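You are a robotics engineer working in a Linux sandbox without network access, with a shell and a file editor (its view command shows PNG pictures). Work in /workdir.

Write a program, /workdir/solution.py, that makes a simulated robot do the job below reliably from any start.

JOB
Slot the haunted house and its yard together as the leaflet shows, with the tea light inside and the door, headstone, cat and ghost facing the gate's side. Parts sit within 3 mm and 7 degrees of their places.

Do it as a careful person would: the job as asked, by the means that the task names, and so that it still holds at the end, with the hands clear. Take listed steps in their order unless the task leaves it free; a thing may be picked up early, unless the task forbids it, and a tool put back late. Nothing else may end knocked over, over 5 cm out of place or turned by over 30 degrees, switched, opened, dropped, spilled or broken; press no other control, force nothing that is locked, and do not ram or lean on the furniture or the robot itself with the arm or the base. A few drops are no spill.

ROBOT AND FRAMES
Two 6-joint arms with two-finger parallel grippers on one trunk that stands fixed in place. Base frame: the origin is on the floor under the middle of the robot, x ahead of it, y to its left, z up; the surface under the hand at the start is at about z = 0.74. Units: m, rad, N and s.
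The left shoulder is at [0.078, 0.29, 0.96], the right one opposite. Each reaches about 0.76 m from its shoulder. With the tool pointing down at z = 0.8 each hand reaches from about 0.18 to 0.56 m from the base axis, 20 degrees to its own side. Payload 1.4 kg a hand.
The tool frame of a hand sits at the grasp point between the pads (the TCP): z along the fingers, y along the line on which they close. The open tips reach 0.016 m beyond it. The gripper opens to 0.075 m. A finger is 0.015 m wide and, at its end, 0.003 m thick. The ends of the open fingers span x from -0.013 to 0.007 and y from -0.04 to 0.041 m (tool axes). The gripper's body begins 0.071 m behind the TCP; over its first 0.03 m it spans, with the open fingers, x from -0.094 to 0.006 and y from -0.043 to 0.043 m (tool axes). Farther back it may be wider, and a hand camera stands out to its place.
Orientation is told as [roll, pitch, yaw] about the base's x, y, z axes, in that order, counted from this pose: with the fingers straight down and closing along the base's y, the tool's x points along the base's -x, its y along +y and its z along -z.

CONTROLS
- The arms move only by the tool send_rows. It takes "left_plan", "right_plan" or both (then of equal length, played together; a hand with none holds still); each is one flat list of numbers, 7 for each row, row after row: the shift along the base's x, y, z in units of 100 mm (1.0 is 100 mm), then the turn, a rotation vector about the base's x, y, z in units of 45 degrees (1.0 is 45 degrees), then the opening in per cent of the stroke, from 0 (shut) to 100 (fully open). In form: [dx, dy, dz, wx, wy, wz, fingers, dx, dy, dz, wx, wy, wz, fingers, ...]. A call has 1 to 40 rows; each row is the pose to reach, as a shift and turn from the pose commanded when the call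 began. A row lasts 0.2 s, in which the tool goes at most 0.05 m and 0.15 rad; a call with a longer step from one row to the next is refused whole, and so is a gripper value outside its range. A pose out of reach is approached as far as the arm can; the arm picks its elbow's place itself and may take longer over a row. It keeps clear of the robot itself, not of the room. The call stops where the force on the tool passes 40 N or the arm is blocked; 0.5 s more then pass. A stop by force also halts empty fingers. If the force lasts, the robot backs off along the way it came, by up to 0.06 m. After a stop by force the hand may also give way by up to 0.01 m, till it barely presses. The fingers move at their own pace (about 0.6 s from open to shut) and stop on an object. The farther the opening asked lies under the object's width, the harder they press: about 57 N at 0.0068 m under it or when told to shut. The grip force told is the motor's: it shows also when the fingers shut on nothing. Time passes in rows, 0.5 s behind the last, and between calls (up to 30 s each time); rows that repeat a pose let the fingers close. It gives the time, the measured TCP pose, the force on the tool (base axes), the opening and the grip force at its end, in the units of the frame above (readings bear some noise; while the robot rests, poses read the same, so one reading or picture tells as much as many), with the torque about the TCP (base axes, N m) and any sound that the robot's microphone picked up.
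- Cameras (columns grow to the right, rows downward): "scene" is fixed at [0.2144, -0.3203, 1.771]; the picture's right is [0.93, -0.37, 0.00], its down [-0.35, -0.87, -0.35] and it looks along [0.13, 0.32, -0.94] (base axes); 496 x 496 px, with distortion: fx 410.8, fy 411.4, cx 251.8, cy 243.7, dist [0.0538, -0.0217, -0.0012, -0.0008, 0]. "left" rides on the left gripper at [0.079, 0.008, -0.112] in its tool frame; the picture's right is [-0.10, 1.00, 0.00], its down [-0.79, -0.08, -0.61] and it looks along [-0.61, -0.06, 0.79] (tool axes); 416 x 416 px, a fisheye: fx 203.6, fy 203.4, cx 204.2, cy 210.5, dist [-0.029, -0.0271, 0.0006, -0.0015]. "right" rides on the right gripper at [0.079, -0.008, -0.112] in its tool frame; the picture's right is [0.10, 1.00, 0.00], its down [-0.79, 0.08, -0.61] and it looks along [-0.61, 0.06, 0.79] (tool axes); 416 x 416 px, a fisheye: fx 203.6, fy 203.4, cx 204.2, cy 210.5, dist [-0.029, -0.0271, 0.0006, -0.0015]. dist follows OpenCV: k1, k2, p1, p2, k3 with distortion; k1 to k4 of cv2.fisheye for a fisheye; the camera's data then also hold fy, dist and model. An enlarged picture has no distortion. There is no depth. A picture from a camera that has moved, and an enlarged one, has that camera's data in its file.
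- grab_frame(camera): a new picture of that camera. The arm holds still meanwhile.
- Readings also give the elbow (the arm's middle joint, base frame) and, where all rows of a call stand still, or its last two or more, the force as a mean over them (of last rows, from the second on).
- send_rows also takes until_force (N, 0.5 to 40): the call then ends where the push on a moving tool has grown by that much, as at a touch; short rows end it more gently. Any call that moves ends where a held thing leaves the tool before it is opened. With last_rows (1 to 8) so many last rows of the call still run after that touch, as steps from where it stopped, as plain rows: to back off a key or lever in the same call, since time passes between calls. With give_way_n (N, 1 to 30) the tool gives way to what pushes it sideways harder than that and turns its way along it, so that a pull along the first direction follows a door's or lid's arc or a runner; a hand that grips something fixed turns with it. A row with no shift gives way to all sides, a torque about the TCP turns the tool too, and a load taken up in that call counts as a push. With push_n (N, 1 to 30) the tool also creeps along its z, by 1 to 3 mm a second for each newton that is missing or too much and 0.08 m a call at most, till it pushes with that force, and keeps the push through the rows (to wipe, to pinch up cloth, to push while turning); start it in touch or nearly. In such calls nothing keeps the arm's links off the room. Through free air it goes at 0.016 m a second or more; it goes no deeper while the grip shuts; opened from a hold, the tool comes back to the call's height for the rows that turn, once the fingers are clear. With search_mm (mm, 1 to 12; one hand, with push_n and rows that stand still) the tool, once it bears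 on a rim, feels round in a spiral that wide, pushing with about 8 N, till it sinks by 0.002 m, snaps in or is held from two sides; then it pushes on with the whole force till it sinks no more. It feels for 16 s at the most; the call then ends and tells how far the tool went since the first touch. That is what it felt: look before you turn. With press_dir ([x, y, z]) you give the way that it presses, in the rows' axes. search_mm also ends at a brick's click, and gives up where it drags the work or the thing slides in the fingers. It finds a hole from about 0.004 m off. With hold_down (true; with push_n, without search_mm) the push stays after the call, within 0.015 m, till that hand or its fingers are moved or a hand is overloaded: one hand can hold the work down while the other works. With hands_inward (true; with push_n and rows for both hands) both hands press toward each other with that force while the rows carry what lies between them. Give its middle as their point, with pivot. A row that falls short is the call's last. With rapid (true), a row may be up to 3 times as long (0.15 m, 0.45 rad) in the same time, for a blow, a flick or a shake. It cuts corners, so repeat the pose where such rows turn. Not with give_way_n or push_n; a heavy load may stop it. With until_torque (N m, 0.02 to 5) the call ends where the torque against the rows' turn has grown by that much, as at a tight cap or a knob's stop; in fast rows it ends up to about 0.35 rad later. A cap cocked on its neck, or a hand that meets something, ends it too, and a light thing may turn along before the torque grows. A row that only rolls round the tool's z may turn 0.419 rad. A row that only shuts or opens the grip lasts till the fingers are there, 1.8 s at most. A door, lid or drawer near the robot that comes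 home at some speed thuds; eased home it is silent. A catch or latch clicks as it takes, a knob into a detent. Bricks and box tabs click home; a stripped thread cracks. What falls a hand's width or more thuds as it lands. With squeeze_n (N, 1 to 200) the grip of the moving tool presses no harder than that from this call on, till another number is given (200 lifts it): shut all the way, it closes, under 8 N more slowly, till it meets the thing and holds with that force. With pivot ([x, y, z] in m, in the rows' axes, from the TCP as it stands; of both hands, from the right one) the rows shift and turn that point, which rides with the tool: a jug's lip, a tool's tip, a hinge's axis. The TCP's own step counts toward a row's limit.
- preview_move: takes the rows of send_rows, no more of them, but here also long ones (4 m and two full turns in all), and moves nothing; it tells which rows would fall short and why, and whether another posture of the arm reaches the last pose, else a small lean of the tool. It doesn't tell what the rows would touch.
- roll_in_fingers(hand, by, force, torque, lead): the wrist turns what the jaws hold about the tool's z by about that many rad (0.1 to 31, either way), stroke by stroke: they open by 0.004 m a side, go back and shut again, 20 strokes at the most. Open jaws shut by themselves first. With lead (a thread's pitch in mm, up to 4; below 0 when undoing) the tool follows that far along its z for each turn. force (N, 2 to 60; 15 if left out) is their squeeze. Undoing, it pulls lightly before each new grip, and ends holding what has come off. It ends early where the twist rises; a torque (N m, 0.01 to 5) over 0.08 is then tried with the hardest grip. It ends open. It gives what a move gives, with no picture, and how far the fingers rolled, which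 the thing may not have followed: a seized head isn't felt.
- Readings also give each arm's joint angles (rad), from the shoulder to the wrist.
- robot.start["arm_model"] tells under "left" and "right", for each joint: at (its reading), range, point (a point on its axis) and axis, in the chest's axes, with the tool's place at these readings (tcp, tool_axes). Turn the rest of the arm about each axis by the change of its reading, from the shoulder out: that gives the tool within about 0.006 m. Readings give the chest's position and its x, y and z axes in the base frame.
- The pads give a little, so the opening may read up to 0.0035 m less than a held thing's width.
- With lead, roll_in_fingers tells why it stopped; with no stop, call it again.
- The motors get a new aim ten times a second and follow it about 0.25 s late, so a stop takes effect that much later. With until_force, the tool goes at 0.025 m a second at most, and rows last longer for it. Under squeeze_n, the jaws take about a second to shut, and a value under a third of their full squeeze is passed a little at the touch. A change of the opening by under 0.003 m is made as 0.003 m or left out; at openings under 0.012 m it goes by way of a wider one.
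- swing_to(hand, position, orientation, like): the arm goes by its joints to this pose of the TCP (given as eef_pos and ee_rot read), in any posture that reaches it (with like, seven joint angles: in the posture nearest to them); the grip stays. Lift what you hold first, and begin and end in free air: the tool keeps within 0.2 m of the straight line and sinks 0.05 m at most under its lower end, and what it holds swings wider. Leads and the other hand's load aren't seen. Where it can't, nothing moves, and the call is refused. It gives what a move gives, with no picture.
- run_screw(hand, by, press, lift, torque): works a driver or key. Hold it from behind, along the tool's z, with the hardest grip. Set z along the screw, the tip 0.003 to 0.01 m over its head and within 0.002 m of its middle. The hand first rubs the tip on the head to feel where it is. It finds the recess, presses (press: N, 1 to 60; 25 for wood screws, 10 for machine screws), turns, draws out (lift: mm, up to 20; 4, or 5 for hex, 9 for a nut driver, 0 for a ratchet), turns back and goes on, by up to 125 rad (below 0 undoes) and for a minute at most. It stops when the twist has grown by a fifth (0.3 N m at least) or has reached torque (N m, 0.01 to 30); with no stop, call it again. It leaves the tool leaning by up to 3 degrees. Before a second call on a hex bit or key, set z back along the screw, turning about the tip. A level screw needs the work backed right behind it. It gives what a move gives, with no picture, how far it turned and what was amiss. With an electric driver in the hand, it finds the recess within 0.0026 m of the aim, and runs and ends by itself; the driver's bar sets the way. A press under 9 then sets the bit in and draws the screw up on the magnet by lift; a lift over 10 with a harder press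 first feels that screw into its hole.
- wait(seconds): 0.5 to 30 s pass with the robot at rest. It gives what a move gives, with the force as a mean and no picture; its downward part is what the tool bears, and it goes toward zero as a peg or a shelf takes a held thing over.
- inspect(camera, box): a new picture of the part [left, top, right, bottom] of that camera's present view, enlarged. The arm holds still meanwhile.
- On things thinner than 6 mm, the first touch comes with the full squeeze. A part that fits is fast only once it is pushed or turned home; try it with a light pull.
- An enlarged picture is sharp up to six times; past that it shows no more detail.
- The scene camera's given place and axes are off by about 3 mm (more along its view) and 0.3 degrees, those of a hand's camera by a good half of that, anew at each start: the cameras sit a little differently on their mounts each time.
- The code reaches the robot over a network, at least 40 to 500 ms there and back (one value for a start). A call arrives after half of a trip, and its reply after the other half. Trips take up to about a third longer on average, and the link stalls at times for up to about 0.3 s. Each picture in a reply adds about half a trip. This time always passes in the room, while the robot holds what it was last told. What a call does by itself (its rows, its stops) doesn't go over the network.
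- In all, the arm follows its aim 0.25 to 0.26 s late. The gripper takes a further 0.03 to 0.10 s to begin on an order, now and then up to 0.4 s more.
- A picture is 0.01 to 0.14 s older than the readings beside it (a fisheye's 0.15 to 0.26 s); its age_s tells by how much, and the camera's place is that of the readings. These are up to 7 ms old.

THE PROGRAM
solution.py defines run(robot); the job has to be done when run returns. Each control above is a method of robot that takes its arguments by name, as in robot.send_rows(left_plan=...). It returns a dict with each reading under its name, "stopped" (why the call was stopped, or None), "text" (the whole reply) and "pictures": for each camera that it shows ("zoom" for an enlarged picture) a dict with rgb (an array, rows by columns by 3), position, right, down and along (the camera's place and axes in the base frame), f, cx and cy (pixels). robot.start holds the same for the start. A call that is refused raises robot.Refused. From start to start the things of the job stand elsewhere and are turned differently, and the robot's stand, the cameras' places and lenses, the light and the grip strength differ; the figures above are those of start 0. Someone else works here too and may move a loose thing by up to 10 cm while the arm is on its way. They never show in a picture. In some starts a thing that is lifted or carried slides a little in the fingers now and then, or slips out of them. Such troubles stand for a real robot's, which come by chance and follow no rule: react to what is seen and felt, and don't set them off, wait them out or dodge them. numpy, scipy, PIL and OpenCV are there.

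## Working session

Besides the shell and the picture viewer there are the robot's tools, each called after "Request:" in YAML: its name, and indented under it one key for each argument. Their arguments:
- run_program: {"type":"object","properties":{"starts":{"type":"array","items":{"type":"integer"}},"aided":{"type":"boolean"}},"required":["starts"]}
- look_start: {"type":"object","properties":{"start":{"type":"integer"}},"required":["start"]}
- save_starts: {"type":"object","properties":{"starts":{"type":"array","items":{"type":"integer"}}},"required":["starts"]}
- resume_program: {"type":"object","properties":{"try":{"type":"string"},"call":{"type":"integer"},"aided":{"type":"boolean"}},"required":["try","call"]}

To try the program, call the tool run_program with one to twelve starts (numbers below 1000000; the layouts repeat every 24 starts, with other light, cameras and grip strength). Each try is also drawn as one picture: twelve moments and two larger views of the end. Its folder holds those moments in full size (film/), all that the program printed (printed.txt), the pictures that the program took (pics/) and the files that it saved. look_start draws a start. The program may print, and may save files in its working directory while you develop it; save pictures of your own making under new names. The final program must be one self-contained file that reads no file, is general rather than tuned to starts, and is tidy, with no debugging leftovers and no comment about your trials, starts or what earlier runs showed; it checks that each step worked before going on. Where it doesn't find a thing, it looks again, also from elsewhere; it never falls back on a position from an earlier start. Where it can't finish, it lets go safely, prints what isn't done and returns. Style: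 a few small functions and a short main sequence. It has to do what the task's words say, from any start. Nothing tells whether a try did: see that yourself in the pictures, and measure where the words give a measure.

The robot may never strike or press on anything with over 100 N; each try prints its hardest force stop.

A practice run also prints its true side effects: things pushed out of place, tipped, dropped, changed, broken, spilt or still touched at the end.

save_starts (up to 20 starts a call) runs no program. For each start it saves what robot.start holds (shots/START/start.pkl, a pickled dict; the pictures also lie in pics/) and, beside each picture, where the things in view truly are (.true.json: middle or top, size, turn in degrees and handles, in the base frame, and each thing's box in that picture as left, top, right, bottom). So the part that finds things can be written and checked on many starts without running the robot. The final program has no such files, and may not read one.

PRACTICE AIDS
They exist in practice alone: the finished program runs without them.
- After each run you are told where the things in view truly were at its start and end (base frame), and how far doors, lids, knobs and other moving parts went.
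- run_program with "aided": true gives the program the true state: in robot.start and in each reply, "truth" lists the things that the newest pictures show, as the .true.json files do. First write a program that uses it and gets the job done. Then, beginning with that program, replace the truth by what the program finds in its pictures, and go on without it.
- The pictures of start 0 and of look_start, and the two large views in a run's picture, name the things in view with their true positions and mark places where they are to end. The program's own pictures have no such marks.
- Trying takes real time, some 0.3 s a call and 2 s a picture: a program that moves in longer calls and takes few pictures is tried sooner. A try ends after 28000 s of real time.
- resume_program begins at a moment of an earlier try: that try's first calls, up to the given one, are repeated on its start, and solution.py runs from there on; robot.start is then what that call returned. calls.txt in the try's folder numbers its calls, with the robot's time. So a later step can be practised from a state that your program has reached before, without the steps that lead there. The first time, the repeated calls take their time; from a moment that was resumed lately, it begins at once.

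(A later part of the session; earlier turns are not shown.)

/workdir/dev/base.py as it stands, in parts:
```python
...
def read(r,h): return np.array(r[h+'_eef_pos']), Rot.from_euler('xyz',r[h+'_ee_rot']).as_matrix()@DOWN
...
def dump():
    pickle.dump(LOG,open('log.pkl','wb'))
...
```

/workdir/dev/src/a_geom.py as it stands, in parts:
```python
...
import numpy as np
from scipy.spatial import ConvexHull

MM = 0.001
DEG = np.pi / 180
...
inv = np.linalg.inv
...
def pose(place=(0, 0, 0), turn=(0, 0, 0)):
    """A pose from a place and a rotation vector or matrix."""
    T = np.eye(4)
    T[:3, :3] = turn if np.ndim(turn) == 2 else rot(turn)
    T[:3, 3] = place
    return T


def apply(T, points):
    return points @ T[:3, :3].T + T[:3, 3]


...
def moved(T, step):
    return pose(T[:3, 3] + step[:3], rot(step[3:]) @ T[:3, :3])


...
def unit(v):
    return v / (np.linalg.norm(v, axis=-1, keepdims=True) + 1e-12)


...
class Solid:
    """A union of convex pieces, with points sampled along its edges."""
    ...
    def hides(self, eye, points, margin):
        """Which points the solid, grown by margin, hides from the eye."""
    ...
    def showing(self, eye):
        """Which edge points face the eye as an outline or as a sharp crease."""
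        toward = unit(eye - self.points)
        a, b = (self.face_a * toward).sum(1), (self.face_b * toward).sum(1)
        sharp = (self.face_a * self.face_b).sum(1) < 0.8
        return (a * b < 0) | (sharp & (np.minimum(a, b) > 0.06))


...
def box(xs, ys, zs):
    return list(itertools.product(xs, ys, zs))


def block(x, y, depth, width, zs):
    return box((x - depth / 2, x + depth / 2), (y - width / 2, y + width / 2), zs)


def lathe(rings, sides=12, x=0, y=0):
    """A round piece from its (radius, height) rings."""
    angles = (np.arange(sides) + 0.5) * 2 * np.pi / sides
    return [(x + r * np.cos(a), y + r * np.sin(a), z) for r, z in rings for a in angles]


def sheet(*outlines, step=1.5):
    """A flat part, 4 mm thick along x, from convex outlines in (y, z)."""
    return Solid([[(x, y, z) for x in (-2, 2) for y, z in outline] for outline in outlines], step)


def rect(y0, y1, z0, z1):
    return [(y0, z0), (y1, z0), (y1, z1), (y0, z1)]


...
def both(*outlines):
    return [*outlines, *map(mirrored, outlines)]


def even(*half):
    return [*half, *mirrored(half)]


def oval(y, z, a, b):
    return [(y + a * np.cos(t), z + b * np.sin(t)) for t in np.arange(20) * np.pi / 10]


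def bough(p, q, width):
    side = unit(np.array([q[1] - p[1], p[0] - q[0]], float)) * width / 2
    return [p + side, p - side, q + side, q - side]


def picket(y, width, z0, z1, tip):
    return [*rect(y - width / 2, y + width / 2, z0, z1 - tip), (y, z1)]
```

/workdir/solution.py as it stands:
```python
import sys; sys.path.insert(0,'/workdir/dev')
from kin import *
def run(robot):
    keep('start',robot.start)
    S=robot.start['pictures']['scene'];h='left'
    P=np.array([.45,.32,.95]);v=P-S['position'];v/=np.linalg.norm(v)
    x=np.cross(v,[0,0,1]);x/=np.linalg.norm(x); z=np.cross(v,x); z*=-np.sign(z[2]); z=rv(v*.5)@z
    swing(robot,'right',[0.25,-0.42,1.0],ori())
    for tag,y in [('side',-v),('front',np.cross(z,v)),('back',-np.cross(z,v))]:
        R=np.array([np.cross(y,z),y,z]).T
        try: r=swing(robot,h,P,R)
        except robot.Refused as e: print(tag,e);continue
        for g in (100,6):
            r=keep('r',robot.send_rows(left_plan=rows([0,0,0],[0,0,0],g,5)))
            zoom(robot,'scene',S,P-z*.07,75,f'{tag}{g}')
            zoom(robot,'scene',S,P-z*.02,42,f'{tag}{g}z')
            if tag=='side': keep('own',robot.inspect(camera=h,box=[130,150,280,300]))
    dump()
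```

View /workdir/dev/a.png

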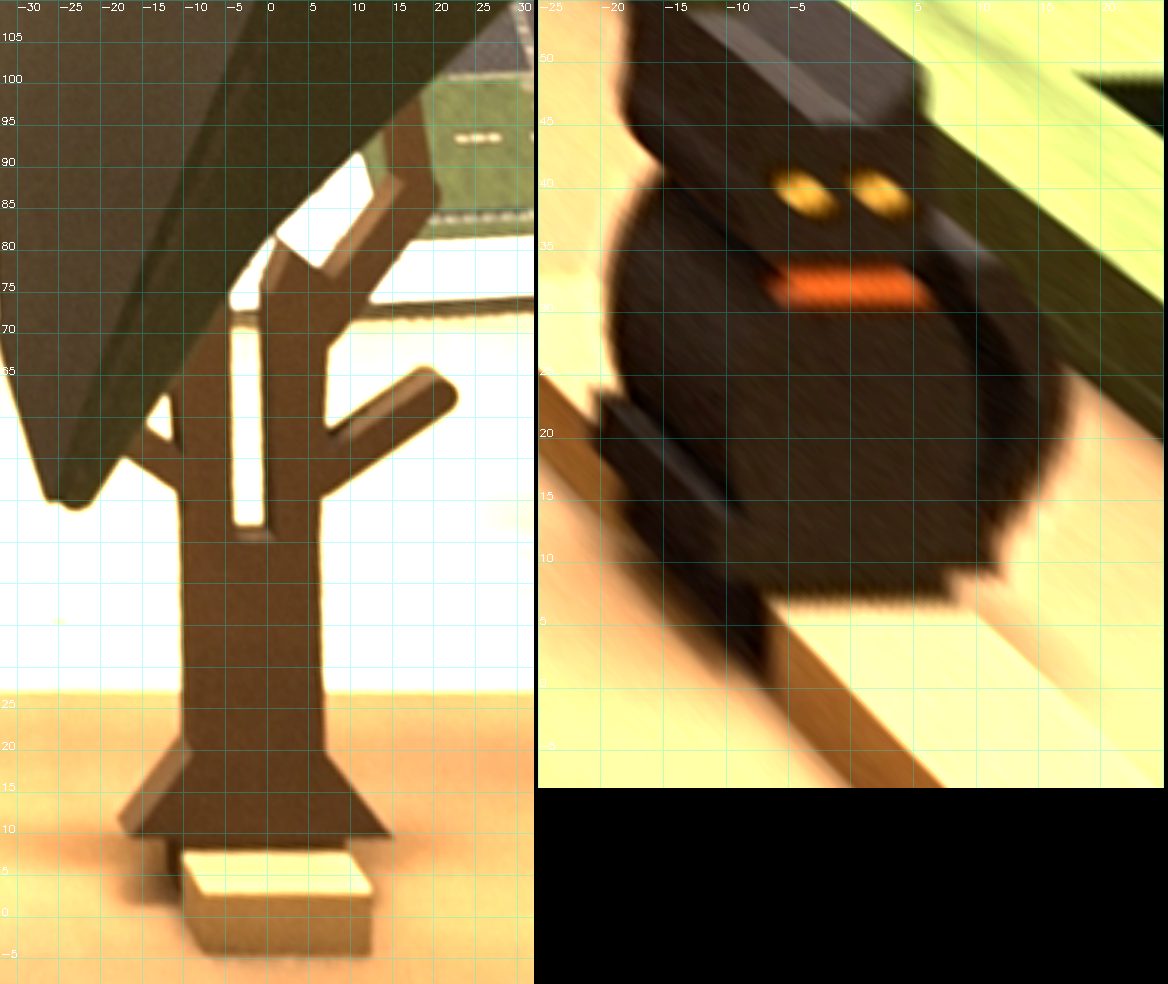

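View /workdir/dev/b.png

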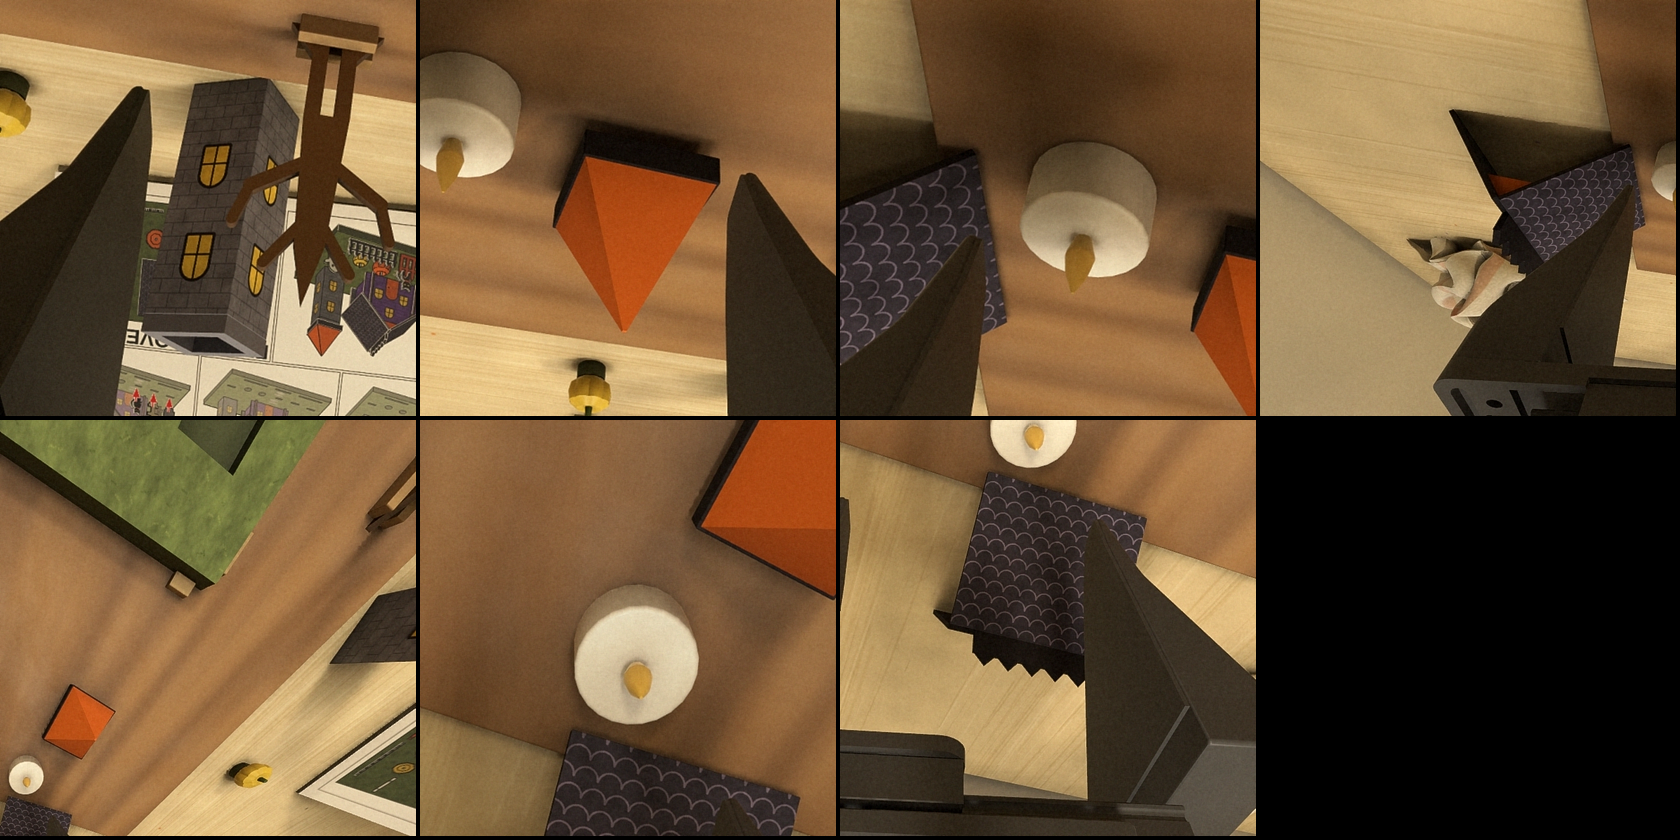

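```bash
cd /workdir/dev/src; cat > b_kit.py <<'E'


# ---------------------------------------------------------------- the kit
# The job's frame has its origin on the board under the plate's middle; x leads away from the gate.

TOP, TAB, PLAY = 13, 9, 0.5  # the plate's height, a tab's height, and how much wider a hole is than what it takes


def tab(length):
    return rect(-length / 2, length / 2, 0, TAB)


GABLE = sheet(tab(56), rect(-48, 48, 9, 38), even((35.75, 38), (35.75, 69), (33.3, 75.7), (0, 109)),
              *both([(40.25, 38), (48, 38), (48, 61), (42.4, 66.6), (40.25, 63)]))
WINDOWS = sheet(rect(-40, 40, 29, 58), rect(-27.75, 27.75, 0, 29), *both(rect(32.25, 40, 0, 29)))
TRUNK = sheet(tab(20), even((16, 9), (8.5, 20)), rect(-8.5, 8.5, 20, 45),
              *both([(2.25, 45), (8.5, 45), (8.5, 77), (4.3, 81), (2.25, 74.5)], bough((7, 52), (23.5, 62.5), 4),
                    bough((8, 71), (21, 87), 5), bough((21, 86), (19, 100.5), 4)))
CROWN = sheet(even((8, 36), (5.2, 82), (0, 104)),
              *both(rect(2.25, 8, 0, 36), [(8, 0), (17, 0), (8, 13)], bough((6, 56), (22, 67), 4.5),
                    bough((21.5, 66), (25.5, 80), 4), bough((4.5, 78.5), (14.5, 92.5), 4)))
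HEADSTONE = sheet(tab(20), rect(-14, 14, 9, 31) + oval(0, 31, 14, 14))
CROSS = sheet(tab(20), rect(-13, 13, 9, 16), rect(-5, 5, 16, 51), rect(-14, 14, 33, 42))
CAT = sheet(tab(16), rect(-11, 11, 9, 14), oval(0, 22, 10, 13), oval(0, 39, 8, 7),
            *both([(7.7, 41), (7, 49.5), (2, 45)]), bough((-9, 11), (-16, 22), 4), bough((-16, 21), (-12.5, 33), 4))
GHOST = sheet(tab(20), even((14, 9), (11, 38)), oval(0, 38, 11, 11), *both(oval(14, 33, 5, 4)))
GATE = sheet(tab(40), rect(-24, 24, 9, 15), rect(-24, 24, 33, 37),
             *[picket(10.6 * k, 5.6, 9, 54 - 4.5 * abs(k), 4.5) for k in range(-2, 3)])
FENCE = sheet(tab(60), rect(-42, 42, 9, 15), rect(-42, 42, 26, 30),
              *[picket(11 * k - 38.5, 5, 9, 40, 5) for k in range(8)])
LIGHT = Solid([lathe([(18, 0), (18, 18)], 24), lathe([(2, 18), (4.2, 26), (0.5, 38)])])
TOWER = Solid([block(0, 0, 36, 36, (0, 102)), *[block(x, 0, 5, 36, (102, 112)) for x in (-15.5, 15.5)],
               *[block(0, y, 26, 5, (102, 112)) for y in (-15.5, 15.5)]])
SPIRE = Solid([block(0, 0, 25.5, 25.5, (0, 9)), block(0, 0, 44, 44, (9, 17)), block(0, 0, 42, 42, (17,)) + [(0, 0, 62)]])
ROOF = Solid([[(x, y, z) for x in (-43, 43) for y, z in outline]
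              for outline in both([(53, 0), (56, 3), (0, 59), (0, 53)])] + [block(0, 0, 60, 4, (56, 68))])
E
cat > c_vision.py <<'E'


# ---------------------------------------------------------------- seeing

class View:
    """An enlarged picture (it has no distortion) and the pose of its camera."""

    def __init__(self, picture, camera):
        self.rgb = cv2.GaussianBlur(picture["rgb"].astype(np.float32), (0, 0), 0.7)
        self.focal, self.centre = picture["f"], np.array([picture["cx"], picture["cy"]])
        self.size = len(self.rgb)
        self.camera = camera
        self.maps = {}

    def project(self, points):
        local = (points - self.camera[:3, 3]) @ self.camera[:3, :3]
        return self.focal * local[..., :2] / np.maximum(local[..., 2:], 0.005) + self.centre

    def rays(self, pixels):
        return unit(np.c_[(pixels - self.centre) / self.focal, np.ones(len(pixels))] @ self.camera[:3, :3].T)

    def holds(self, points, border=3):
        pixels = self.project(points)
        return ((pixels > border) & (pixels < self.size - 1 - border)).all(-1)

    def colours(self, pixels):
        pixels = np.atleast_3d(pixels).astype(np.float32)
        return cv2.remap(self.rgb, pixels, None, cv2.INTER_LINEAR, borderMode=cv2.BORDER_REPLICATE)

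    def edge_map(self, reach):
        """For eight directions, how strong an edge lies within reach of each pixel, beyond the clutter there."""
        if not self.maps:
            soft = cv2.GaussianBlur(np.sqrt(self.rgb), (0, 0), 0.8)
            across, down = (cv2.Sobel(soft, -1, *order) for order in ((1, 0), (0, 1)))
            tensor = (across * across - down * down).sum(2) + 2j * (across * down).sum(2)
            strength = np.sqrt(abs(tensor))
            ridge = np.clip((strength / (cv2.dilate(strength, np.ones((3, 3))) + 1e-3) - 0.6) * 4, 0, 1)
            strength = ridge * strength ** 2 / (strength ** 2 + 2.0 ** 2)
            self.maps[0] = [np.float32(strength * np.clip(2 * np.cos(np.angle(tensor) - k * np.pi / 4) - 0.8, 0, 1))
                            for k in range(8)]
        if reach not in self.maps:
            disc = cv2.getStructuringElement(cv2.MORPH_ELLIPSE, (2 * (reach // 2) + 1,) * 2)
            near = [cv2.GaussianBlur(cv2.dilate(m, disc), (0, 0), reach / 2) for m in self.maps[0]]
            self.maps[reach] = np.pad([m - 0.7 * cv2.blur(m, (41, 41)) for m in near], ((0, 0), (1, 1), (1, 1)))
        return self.maps[reach]


class Edges:
    """Points on the edges that a view should show of some bodies, each a (solid, pose) pair."""

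    def __init__(self, view, bodies, others=(), border=3):
        self.view, eye = view, view.camera[:3, 3]
        found = [np.zeros((0, 9))]
        for solid, T in bodies:
            shown = solid.showing(apply(inv(T), eye)) & view.holds(apply(T, solid.points), border)
            found.append(np.c_[apply(T, solid.points[shown]), solid.tangents[shown] @ T[:3, :3].T,
                               solid.dark_side[shown] @ T[:3, :3].T])
        found = np.vstack(found)
        foreshortened = abs((unit(found[:, :3] - eye) * found[:, 3:6]).sum(1)) > 0.97
        found = found[~foreshortened]
        for solid, T, margin in [*[(*body, -0.15 * MM) for body in bodies], *others]:
            found = found[~solid.hides(apply(inv(T), eye), apply(inv(T), found[:, :3]), margin)]
        self.points, self.tangents, self.dark_side = found[:, :3], found[:, 3:6], found[:, 6:]

    def image(self, motion):
        """The points' pixels and the edges' normals there, once the bodies have made this motion."""
        pixels = self.view.project(apply(motion, self.points))
        along = unit(self.view.project(apply(motion, self.points + self.tangents * 0.1 * MM)) - pixels)
        return pixels, along[:, ::-1] * [1, -1]

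    def flow(self, motion, pivot):
        """How the pixels move with small shifts and turns about the pivot."""
        points = apply(motion, self.points)
        nudged = [points + axis * 1e-5 for axis in np.eye(3)]
        nudged += [points + np.cross(axis * 1e-5, points - pivot) for axis in np.eye(3)]
        return ((self.view.project(np.array(nudged)) - self.view.project(points)) / 1e-5).transpose(1, 2, 0)

    def scores(self, motions, reach):
        """How well the picture's edges agree with each of many motions."""
        some = slice(None, None, 1 + len(self.points) // (900 // max(reach, 3)))
        normals = self.image(motions[0])[1][some]
        direction = np.round(np.arctan2(normals[:, 1], normals[:, 0]) * 8 / np.pi).astype(int) % 8
        points = np.float32(self.points[some]) @ np.float32(motions[:, :3, :3]).transpose(0, 2, 1)
        pixels = np.clip(self.view.project(points + motions[:, None, :3, 3]) + 1.5, 0, self.view.size + 1).astype(int)
        return self.view.edge_map(reach)[direction, pixels[..., 1], pixels[..., 0]].sum(1) * some.step

    def measure(self, motion, reach):
        """How far along its normal the picture's edge lies from each point, and whether there is one."""
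        pixels, normals = self.image(motion)
        offsets = np.arange(-reach - 2, reach + 2.1, 0.5)
        line = pixels[:, None] + offsets[:, None] * normals[:, None]
        along = (normals[:, ::-1] * [1, -1])[:, None]
        profile = sum(self.view.colours(line + k * along) for k in (-1.5, 0, 1.5)) / 3
        change, offsets = profile[:, 3:] - profile[:, :-3], (offsets[3:] + offsets[:-3]) / 2
        darker = ((self.view.project(apply(motion, self.points + self.dark_side * 0.1 * MM)) - pixels) * normals).sum(1)
        strength = np.linalg.norm(change, axis=2) * (change.sum(2) * darker[:, None] <= 0)
        left, middle, right = strength[:, :-2], strength[:, 1:-1], strength[:, 2:]
        peaks = (middle > left) & (middle >= right)
        best = (peaks * np.sqrt(middle) * np.exp(-0.5 * (offsets[1:-1] / reach) ** 2)).argmax(1)
        a, b, c, peak = (values[np.arange(len(best)), best] for values in (left, middle, right, peaks))
        offset = offsets[1:-1][best] + np.clip(0.25 * (a - c) / np.minimum(a - 2 * b + c, -1e-6), -0.5, 0.5)
        return offset, normals, peak * np.clip(b / 6 - 0.5, 0, 1) * self.view.holds(apply(motion, self.points))


def motions_of(steps, pivot):
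    """The rigid motions that shift the pivot and turn about it by these steps."""
    motions = np.tile(np.eye(4), (len(steps), 1, 1))
    motions[:, :3, :3] = Rotation.from_rotvec(steps[:, 3:]).as_matrix()
    motions[:, :3, 3] = pivot + steps[:, :3] - motions[:, :3, :3] @ pivot
    return motions


def search(sights, pivot, doubt):
    """The step within the doubt (a covariance) that best lays the edges on the pictures, coarse to fine."""
    random = np.random.default_rng(0)
    root = np.linalg.cholesky(doubt)
    flow = np.vstack([edges.flow(np.eye(4), pivot).reshape(-1, 6) for edges in sights]) @ root
    power, modes = np.linalg.eigh(flow.T @ flow * 2 / len(flow))
    pixels = np.sqrt(np.maximum(power, 1e-9))
    kept, width = np.zeros((1, 6)), np.minimum(1.2, pixels)
    for reach in [r for r in (12, 6, 3) if np.prod(1 + pixels / r) > 15 * r / 12 and r < pixels[-1]] + [2, 2]:
        count = int(np.clip(25 * np.prod(1 + 2 * width * pixels / reach), 300, 12000))
        tried = np.vstack([kept, kept[random.integers(len(kept), size=count)] + random.normal(size=(count, 6)) * width])
        motions = motions_of(tried @ modes.T @ root.T, pivot)
        score = sum(edges.scores(motions, reach) for edges in sights) / len(flow) * 400 - (tried ** 2).sum(1) / 2
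        kept = tried[np.argsort(-score)[:max(6, count // 150)]]
        width = np.minimum(0.5 * reach / pixels, np.minimum(0.4, pixels))
    return root @ modes @ kept[0]


def fit(sights, pivot, doubt, coarse=True):
    """The step that the bodies seem to have made, what the pictures tell of it, and the share of edges found."""
    sights = [edges for edges in sights if len(edges.points) > 5]
    if not sights:
        return np.zeros(6), np.zeros((6, 6)), 0.0
    step = search(sights, pivot, doubt) if coarse else np.zeros(6)
    for reach in (3, 2, 1.5, 1.5):
        motion = motions_of(step[None], pivot)[0]
        rows, offsets, weights = [], [], []
        for edges in sights:
            offset, normals, weight = edges.measure(motion, reach)
            rows.append(np.einsum("np,npk->nk", normals, edges.flow(motion, pivot + step[:3])))
            offsets.append(offset)
            weights.append(weight)
        rows, offsets, weights = np.vstack(rows), np.concatenate(offsets), np.concatenate(weights)
        change = np.zeros(6)
        for _ in range(4):
            trust = weights / (1 + ((offsets - rows @ change) / (0.5 * reach)) ** 2) ** 2
            told = (rows.T * trust) @ rows / (1 + trust.sum() / 60)
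            pull = (rows.T * trust) @ offsets / (1 + trust.sum() / 60)
            change = np.linalg.solve(told + inv(doubt), pull - inv(doubt) @ step)
        step = step + change
    return step, told, float((weights * (abs(offsets - rows @ change) < 1.3)).mean())
E
sed -i 's/^from scipy.spatial import ConvexHull/from scipy.spatial import ConvexHull\nfrom scipy.spatial.transform import Rotation/' a_geom.py
cat >> b_kit.py <<'E'
PUMPKINS = [Solid([lathe([(8, 0), (8, 9)]), lathe([(0.6 * r, 9), (r, 9 + 0.5 * r), (r, 9 + r), (0.6 * r, 9 + 1.5 * r)]),
                   lathe([(1.5, 9 + 1.5 * r), (1.5, 15 + 1.5 * r)], 4)], 1.5) for r in (15, 12)]


class Part:
    """A part of the kit: its solid, its place in the model and the rack that it comes in."""

    def __init__(self, name, solid, place, hole=None, rack=None, turn=0):
        self.name, self.solid, self.hole, self.rack = name, solid, hole, rack
        self.place = pose(np.array(place) * MM, Z * turn * DEG)
        self.pose = rack and pose([rack[0] * MM, rack[1] * MM, 0])


FOOT = TOP - TAB
KIT = [
    Part("tea light", LIGHT, (38, 10, FOOT), (36,)),
    Part("stone gable", GABLE, (68, 10, FOOT), (4, 56), (178, 130, 56)),
    Part("door wall", GABLE, (8, 10, FOOT), (4, 56), (178, 268, 56)),
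    Part("right window wall", WINDOWS, (38, -28, TOP), None, (52, 268, 72), 90),
    Part("left window wall", WINDOWS, (38, 48, TOP), None, (110, 268, 72), 90),
    Part("roof", ROOF, (38, 10, FOOT + 109 - 53)),
    Part("tower", TOWER, (45, -84, FOOT), (36, 36)),
    Part("spire", SPIRE, (45, -84, FOOT + 112 - 9)),
    Part("trunk", TRUNK, (42, 100, FOOT), (4, 20), (160, 20, 20)),
    Part("tree top", CROWN, (42, 100, TOP), None, (160, -65, 28), 90),
    Part("ghost", GHOST, (-30, -106, FOOT), (4, 20), (90, 178, 20)),
    Part("cat", CAT, (-38, 16, FOOT), (4, 16), (30, 178, 16)),
    Part("cross", CROSS, (-38, 58, FOOT), (4, 20), (-30, 178, 20)),
    Part("headstone", HEADSTONE, (-32, 102, FOOT), (4, 20), (-90, 178, 20)),
    Part("orange pumpkin", PUMPKINS[0], (-36, -28, FOOT), (16,)),
    Part("yellow pumpkin", PUMPKINS[1], (-38, -66, FOOT), (16,)),
    Part("gate", GATE, (-78, 10, FOOT), (4, 40), (-105, 268, 40)),
    Part("right fence", FENCE, (-78, -62, FOOT), (4, 60), (-58, 268, 60)),
    Part("left fence", FENCE, (-78, 82, FOOT), (4, 60), (-10, 268, 60)),
]


def make_jig():
    """The board with its rails and the plate, whose holes count as edges that are dark within."""
    rails = [block(part.rack[0] + side * 5.3, part.rack[1], 6, part.rack[2], (0, 7.5))
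             for part in KIT if part.rack for side in (-1, 1)]
    jig = Solid([box((-122, 200), (-325, 325), (-8, 0)), block(0, 0, 180, 260, (0, TOP)), *rails], 3)
    rims = []
    for part in KIT:
        x, y = part.place[:2, 3] / MM
        if part.hole:
            round_hole = lathe([((part.hole[0] + PLAY) / 2 / np.cos(np.pi / 12), z) for z in (0, TOP)], 12, x, y)
            hole = Solid([round_hole if len(part.hole) == 1 else block(x, y, *np.add(part.hole, PLAY), (0, TOP))], 1.5)
            rim = hole.points[:, 2] > (TOP - 0.1) * MM
            up = np.tile(Z, (rim.sum(), 1))
            rims.append((hole.points[rim], hole.tangents[rim], up, -up, up - (hole.face_a + hole.face_b)[rim]))
    for name, *more in zip(("points", "tangents", "face_a", "face_b", "dark_side"), *rims):
        setattr(jig, name, np.vstack([getattr(jig, name), *more]))
    return jig


JIG = make_jig()
E
cd ..; cat > build.py <<'E'
"""Concatenates src/*.py; `from build import *` gives the library for experiments."""
import glob, sys
def text(): return ''.join(open(f).read() for f in sorted(glob.glob('/workdir/dev/src/*.py')))
if __name__=='__main__':
    open('/workdir/dev/lib.py','w').write(text())
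    if len(sys.argv)>1: open('/workdir/solution.py','w').write(text()+(open(sys.argv[1]).read() if sys.argv[1]!='final' else ''))
E
cat > dv.py <<'E'
"""helpers for looking at fits"""
import sys; sys.path.insert(0,'/workdir/dev')
import pickle,glob,time
from lib import *
from PIL import Image
np.set_printoptions(precision=3,suppress=True,linewidth=170)
def campose(p): return pose(p['position'],np.array([p['right'],p['down'],p['along']]).T)
def save(im,n='a'): Image.fromarray(np.uint8(np.clip(im,0,255))).save(f'/workdir/dev/{n}.png')
def hp(ims):
    h=max(i.shape[0] for i in ims); return np.hstack([np.pad(i,((0,h-i.shape[0]),(0,4),(0,0))) for i in ims])
def vp(ims):
    w=max(i.shape[1] for i in ims); return np.vstack([np.pad(i,((0,4),(0,w-i.shape[1]),(0,0))) for i in ims])
def tile(ims,c): return vp([hp(ims[i:i+c]) for i in range(0,len(ims),c)])
def base_im(v,sc=2,gam=.75): return np.uint8(255*(np.clip(cv2.resize(v.rgb,None,fx=sc,fy=sc,interpolation=cv2.INTER_CUBIC),0,255)/255)**gam)
def dots(im,px,col,sc=2,r=3):
    for u in px:
        if np.abs(u).max()<3000: cv2.circle(im,tuple(np.round(((u+.5)*sc-.5)*4).astype(int).tolist()),r,col,-1,cv2.LINE_AA,2)
    return im
def show(v,bodies,others=(),sc=2,col=(0,255,255),im=None):
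    e=Edges(v,bodies,others)
    return dots(base_im(v,sc) if im is None else im,v.project(e.points),col,sc)
def mmdeg(s): return ' '.join(f'{x:6.2f}' for x in np.r_[s[:3]/MM,s[3:]/DEG])
def load(run): return pickle.load(open(glob.glob(f'/workdir/runs/{run}*/log.pkl')[0],'rb'))
E
python3 build.py; cat > t.py <<'E'
from dv import *
G,Js=pickle.load(open('g6.pkl','rb'))
def view(k,name):
    p=[p for t,p in G[k] if t[2:]==name][0]; return View(p,pose([0,0,.001])@inv(Js[k])@campose(p))
B=[(JIG,np.eye(4))]+[(p.solid,p.pose) for p in KIT if p.rack]
t=time.time()
save(tile([show(view(*a),B) for a in [('A','plate'),('C','plate'),('D','plate'),('H','plate')]],2));print(time.time()-t)
E
python3 t.py
```

```text
1.2279016971588135
```

View /workdir/dev/a.png

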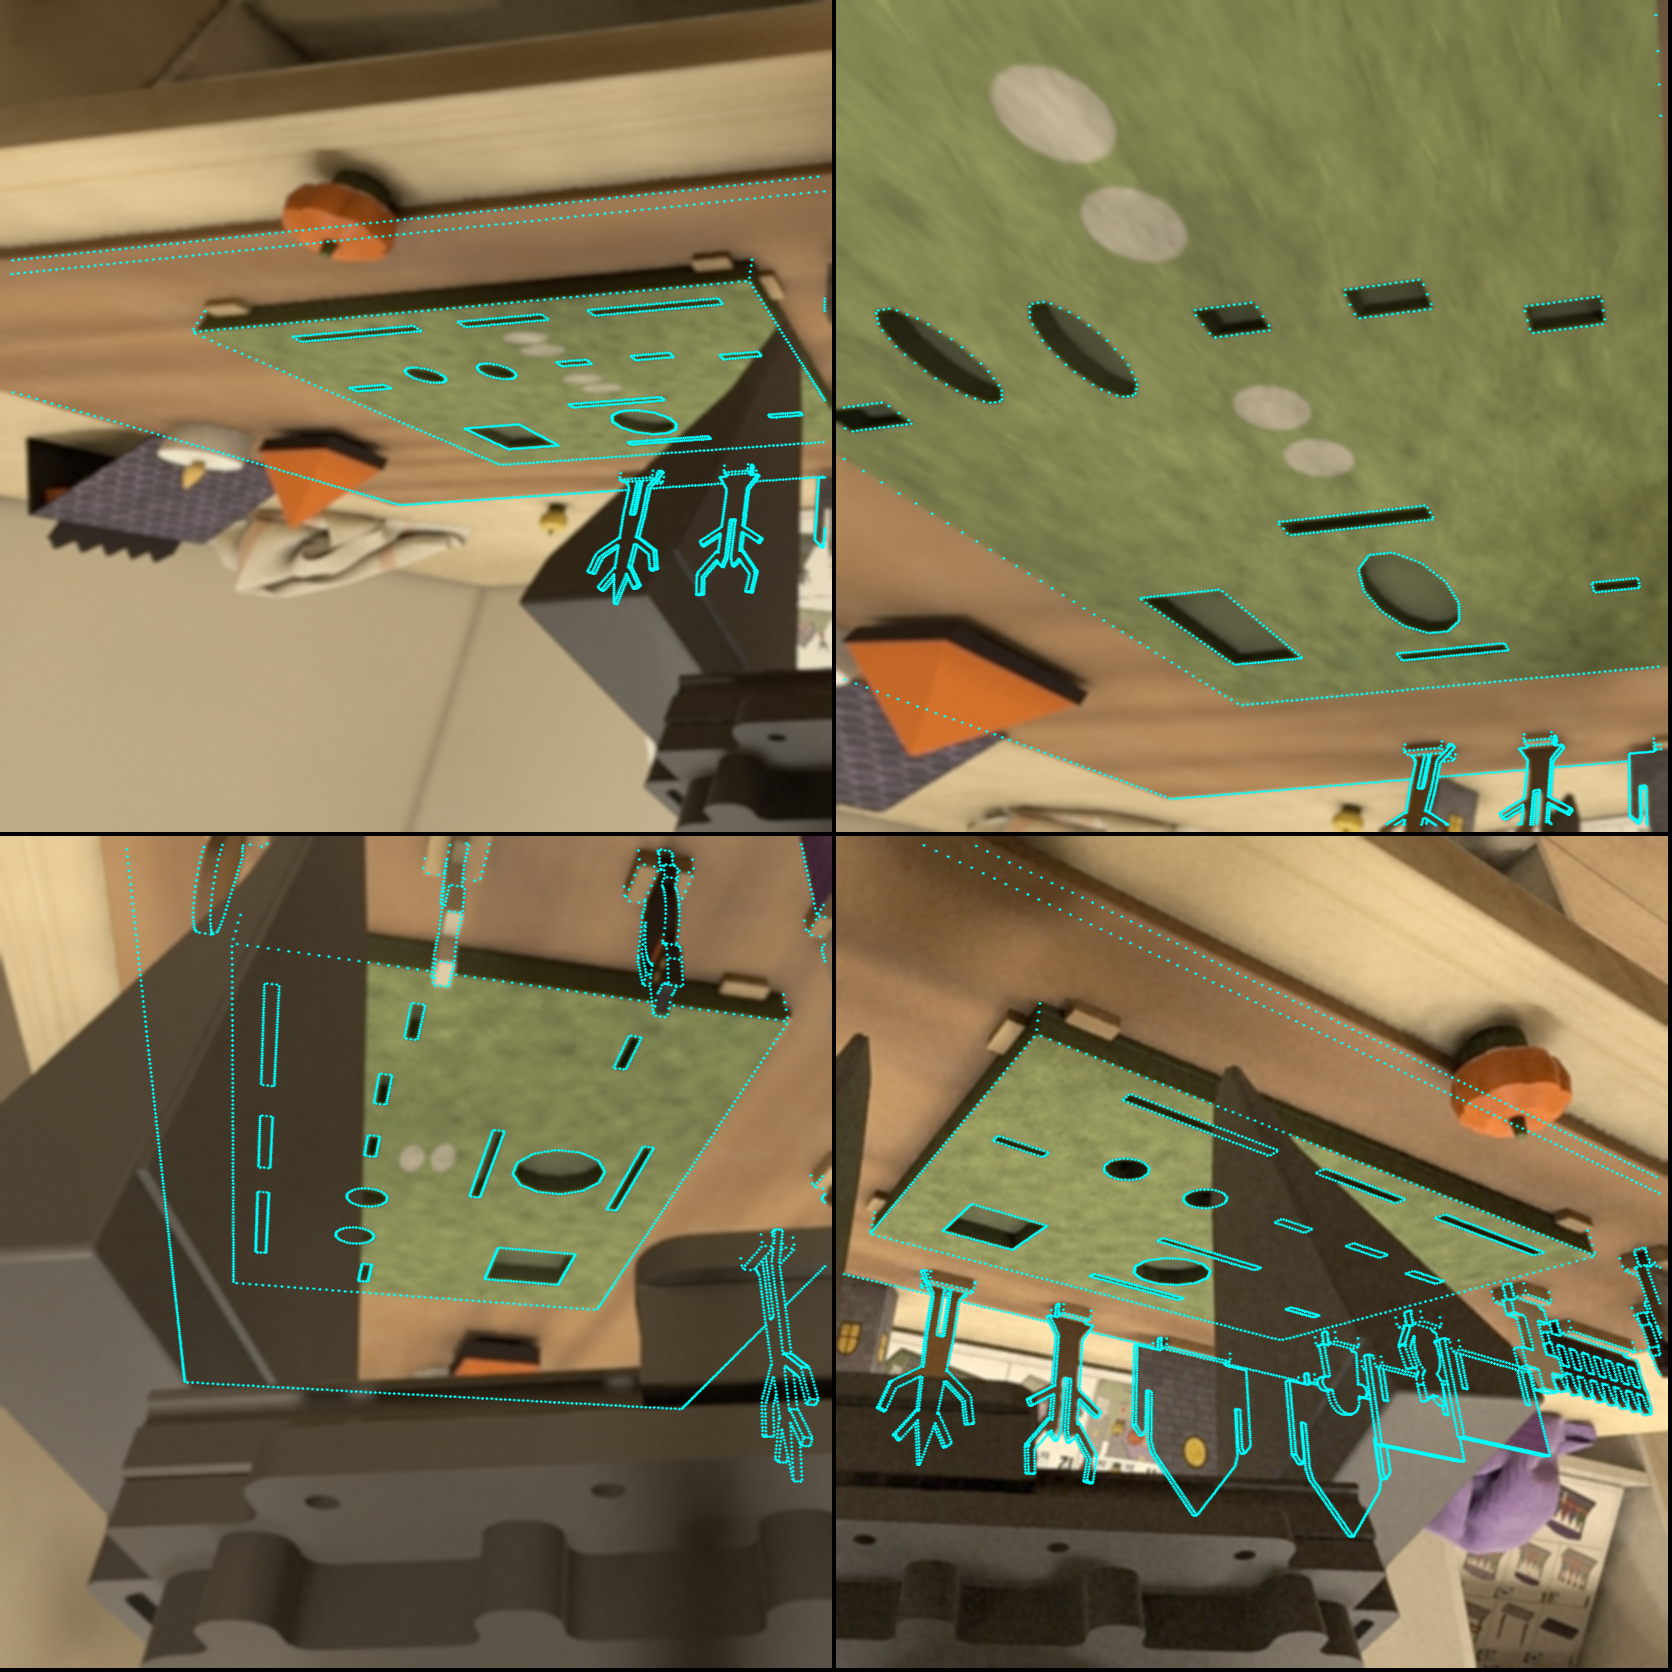

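```bash
cd /workdir/dev; cat > pfit.py <<'E'
from dv import *
from scipy.spatial import cKDTree
def world(bodies): return np.vstack([apply(T,s.points) for s,T in bodies])
def pfit(make,P,groups,reaches=(5,3,2,1.5),others=lambda v:[],sig=2.,cam=(2,.5),verbose=True):
    """groups: lists of views sharing a camera pose"""
    names=list(P);P0=np.array([P[n] for n in names],float);x=P0.copy()
    for reach in reaches:
        B=make(dict(zip(names,x)));W=world(B);tree=cKDTree(W)
        dW=[]
        for k in range(len(x)):
            y=x.copy();y[k]+=.01;W2=world(make(dict(zip(names,y))));d,i=cKDTree(W2).query(W)
            dW.append(np.where(d[:,None]<1e-4,(W2[i]-W)/.01,0))
        dW=np.array(dW);n=len(x)+6*len(groups);A=[];b=[];w=[]
        for g,vs in enumerate(groups):
            for v in vs:
                e=Edges(v,B,others(v))
                if len(e.points)<5: continue
                off,nr,wt=e.measure(np.eye(4),reach);fl=np.einsum('np,npk->nk',nr,e.flow(np.eye(4),v.camera[:3,3]))
                a=np.zeros((len(off),n));a[:,:len(x)]=np.einsum('nc,knc->nk',fl[:,:3],dW[:,tree.query(e.points)[1]]);a[:,len(x)+6*g:len(x)+6*g+6]=-fl
                A.append(a);b.append(off);w.append(wt)
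        A=np.vstack(A);b=np.concatenate(b);w=np.concatenate(w);d=np.zeros(n)
        L=np.r_[np.full(len(x),sig**-2.),np.tile(np.r_[[(cam[0]*MM)**-2]*3,[(cam[1]*DEG)**-2]*3],len(groups))]
        for it in range(6):
            t=w/(1+((b-A@d)/(.5*reach))**2)**2;H=(A.T*t)@A+np.diag(L);g_=(A.T*t)@b;g_[:len(x)]-=L[:len(x)]*(x-P0);d=np.linalg.solve(H,g_)
        x=x+d[:len(x)]
        for g,vs in enumerate(groups):
            for v in vs: v.camera=moved(v.camera,d[len(x)+6*g:len(x)+6*g+6])
    sd=np.sqrt(np.diag(inv(H)))
    if verbose: print(' '.join(f'{n}={v:.2f}({s:.2f})' for n,v,s in zip(names,x,sd)),'inl',(w*(abs(b-A@d)<1)).mean().round(2))
    return dict(zip(names,x))
E
cat > t.py <<'E'
from pfit import *
import lib
G,Js=pickle.load(open('g6.pkl','rb'))
V={k:[View(p,inv(Js[k])@campose(p)) for t,p in G[k] if t[2:]!='full' and p['f']>150] for k in 'ABCDEFGH'}
def make(P):
    top=P['top']
    rails=[block(P['rx']+P.get(f'x{i}',part.rack[0])+side*(P['gap']+P['rw'])/2,P.get(f'y{i}',part.rack[1]),P['rw'],P.get(f'l{i}'),(0,P['rh'])) for i,part in enumerate(KIT) if part.rack for side in(-1,1)]
    blocks=[block(sx*(90+P['bg']+P['bw']/2),sy*P['by'],P['bw'],P['bl'],(0,P['bh'])) for sx in(-1,1) for sy in(-1,1)]+[block(sx*P['bx'],sy*(130+P['bg']+P['bw']/2),P['bl'],P['bw'],(0,P['bh'])) for sx in(-1,1) for sy in(-1,1)]
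    jig=Solid([box((P['f'],P['b']),(P['r'],P['l']),(-8,-.05)),block(0,0,180,260,(0,top)),*rails,*blocks],3)
    rims=[]
    for part in KIT:
        x,y=part.place[:2,3]/MM
        if part.hole:
            rh=lathe([((part.hole[0]+P['playr'])/2/np.cos(np.pi/12),z) for z in(0,top)],12,x,y)
            hole=Solid([rh if len(part.hole)==1 else block(x,y,*np.add(part.hole,[P['playx'],P['playy']]),(0,top))],1.5)
            rim=hole.points[:,2]>(top-.1)*MM;up=np.tile(Z,(rim.sum(),1))
            rims.append((hole.points[rim],hole.tangents[rim],up,-up,up-(hole.face_a+hole.face_b)[rim]))
    for name,*more in zip(("points","tangents","face_a","face_b","dark_side"),*rims): setattr(jig,name,np.vstack([getattr(jig,name),*more]))
    return [(jig,np.eye(4))]
P=dict(top=12,f=-129,b=200,r=-325,l=325,rx=0,gap=4.6,rw=6,rh=7.5,bg=.5,bw=6,bl=16,bh=6,by=110,bx=70,playx=.5,playy=.5,playr=.5)
for i,p in enumerate(KIT):
    if p.rack: P[f'l{i}']=p.rack[2];P[f'y{i}']=p.rack[1]
oth=lambda v:[(p.solid,p.pose,.5*MM) for p in KIT if p.rack]
P=pfit(make,P,list(V.values()),(8,5,3,2,1.5),oth)
pickle.dump({k:v[0].camera for k,v in V.items()},open('cam6.pkl','wb'))
B=make(P)
save(tile([show(V[k][i],B,oth(0),1.5) for k,i in [('A',-1),('H',0),('G',0),('A',3),('B',3),('E',1)]],3))
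E
time python3 t.py
```

```text
top=12.65(0.04) f=-129.92(0.05) b=198.48(0.11) r=-327.21(0.42) l=328.33(0.07) rx=-0.27(0.04) gap=4.24(0.23) rw=6.22(0.11) rh=7.53(0.03) bg=0.51(0.08) bw=5.96(0.09) bl=16.08(0.11) bh=4.52(0.07) by=113.90(0.17) bx=73.96(0.07) playx=0.25(0.04) playy=0.17(0.12) playr=0.13(0.09) l1=56.17(0.25) y1=130.04(0.14) l2=56.09(1.79) y2=267.85(0.90) l3=76.30(0.15) y3=268.14(0.08) l4=75.04(0.37) y4=267.47(0.19) l8=19.97(0.24) y8=20.02(0.14) l9=27.80(0.13) y9=-64.82(0.15) l10=19.76(0.11) y10=177.97(0.07) l11=15.75(0.12) y11=177.99(0.07) l12=19.79(0.13) y12=177.92(0.07) l13=19.81(0.17) y13=177.98(0.09) l16=40.06(0.15) y16=267.99(0.09) l17=59.96(0.18) y17=268.09(0.10) l18=59.99(0.18) y18=268.06(0.11) inl 0.73
real	0m18.268s
user	0m34.853s
sys	0m0.267s
```

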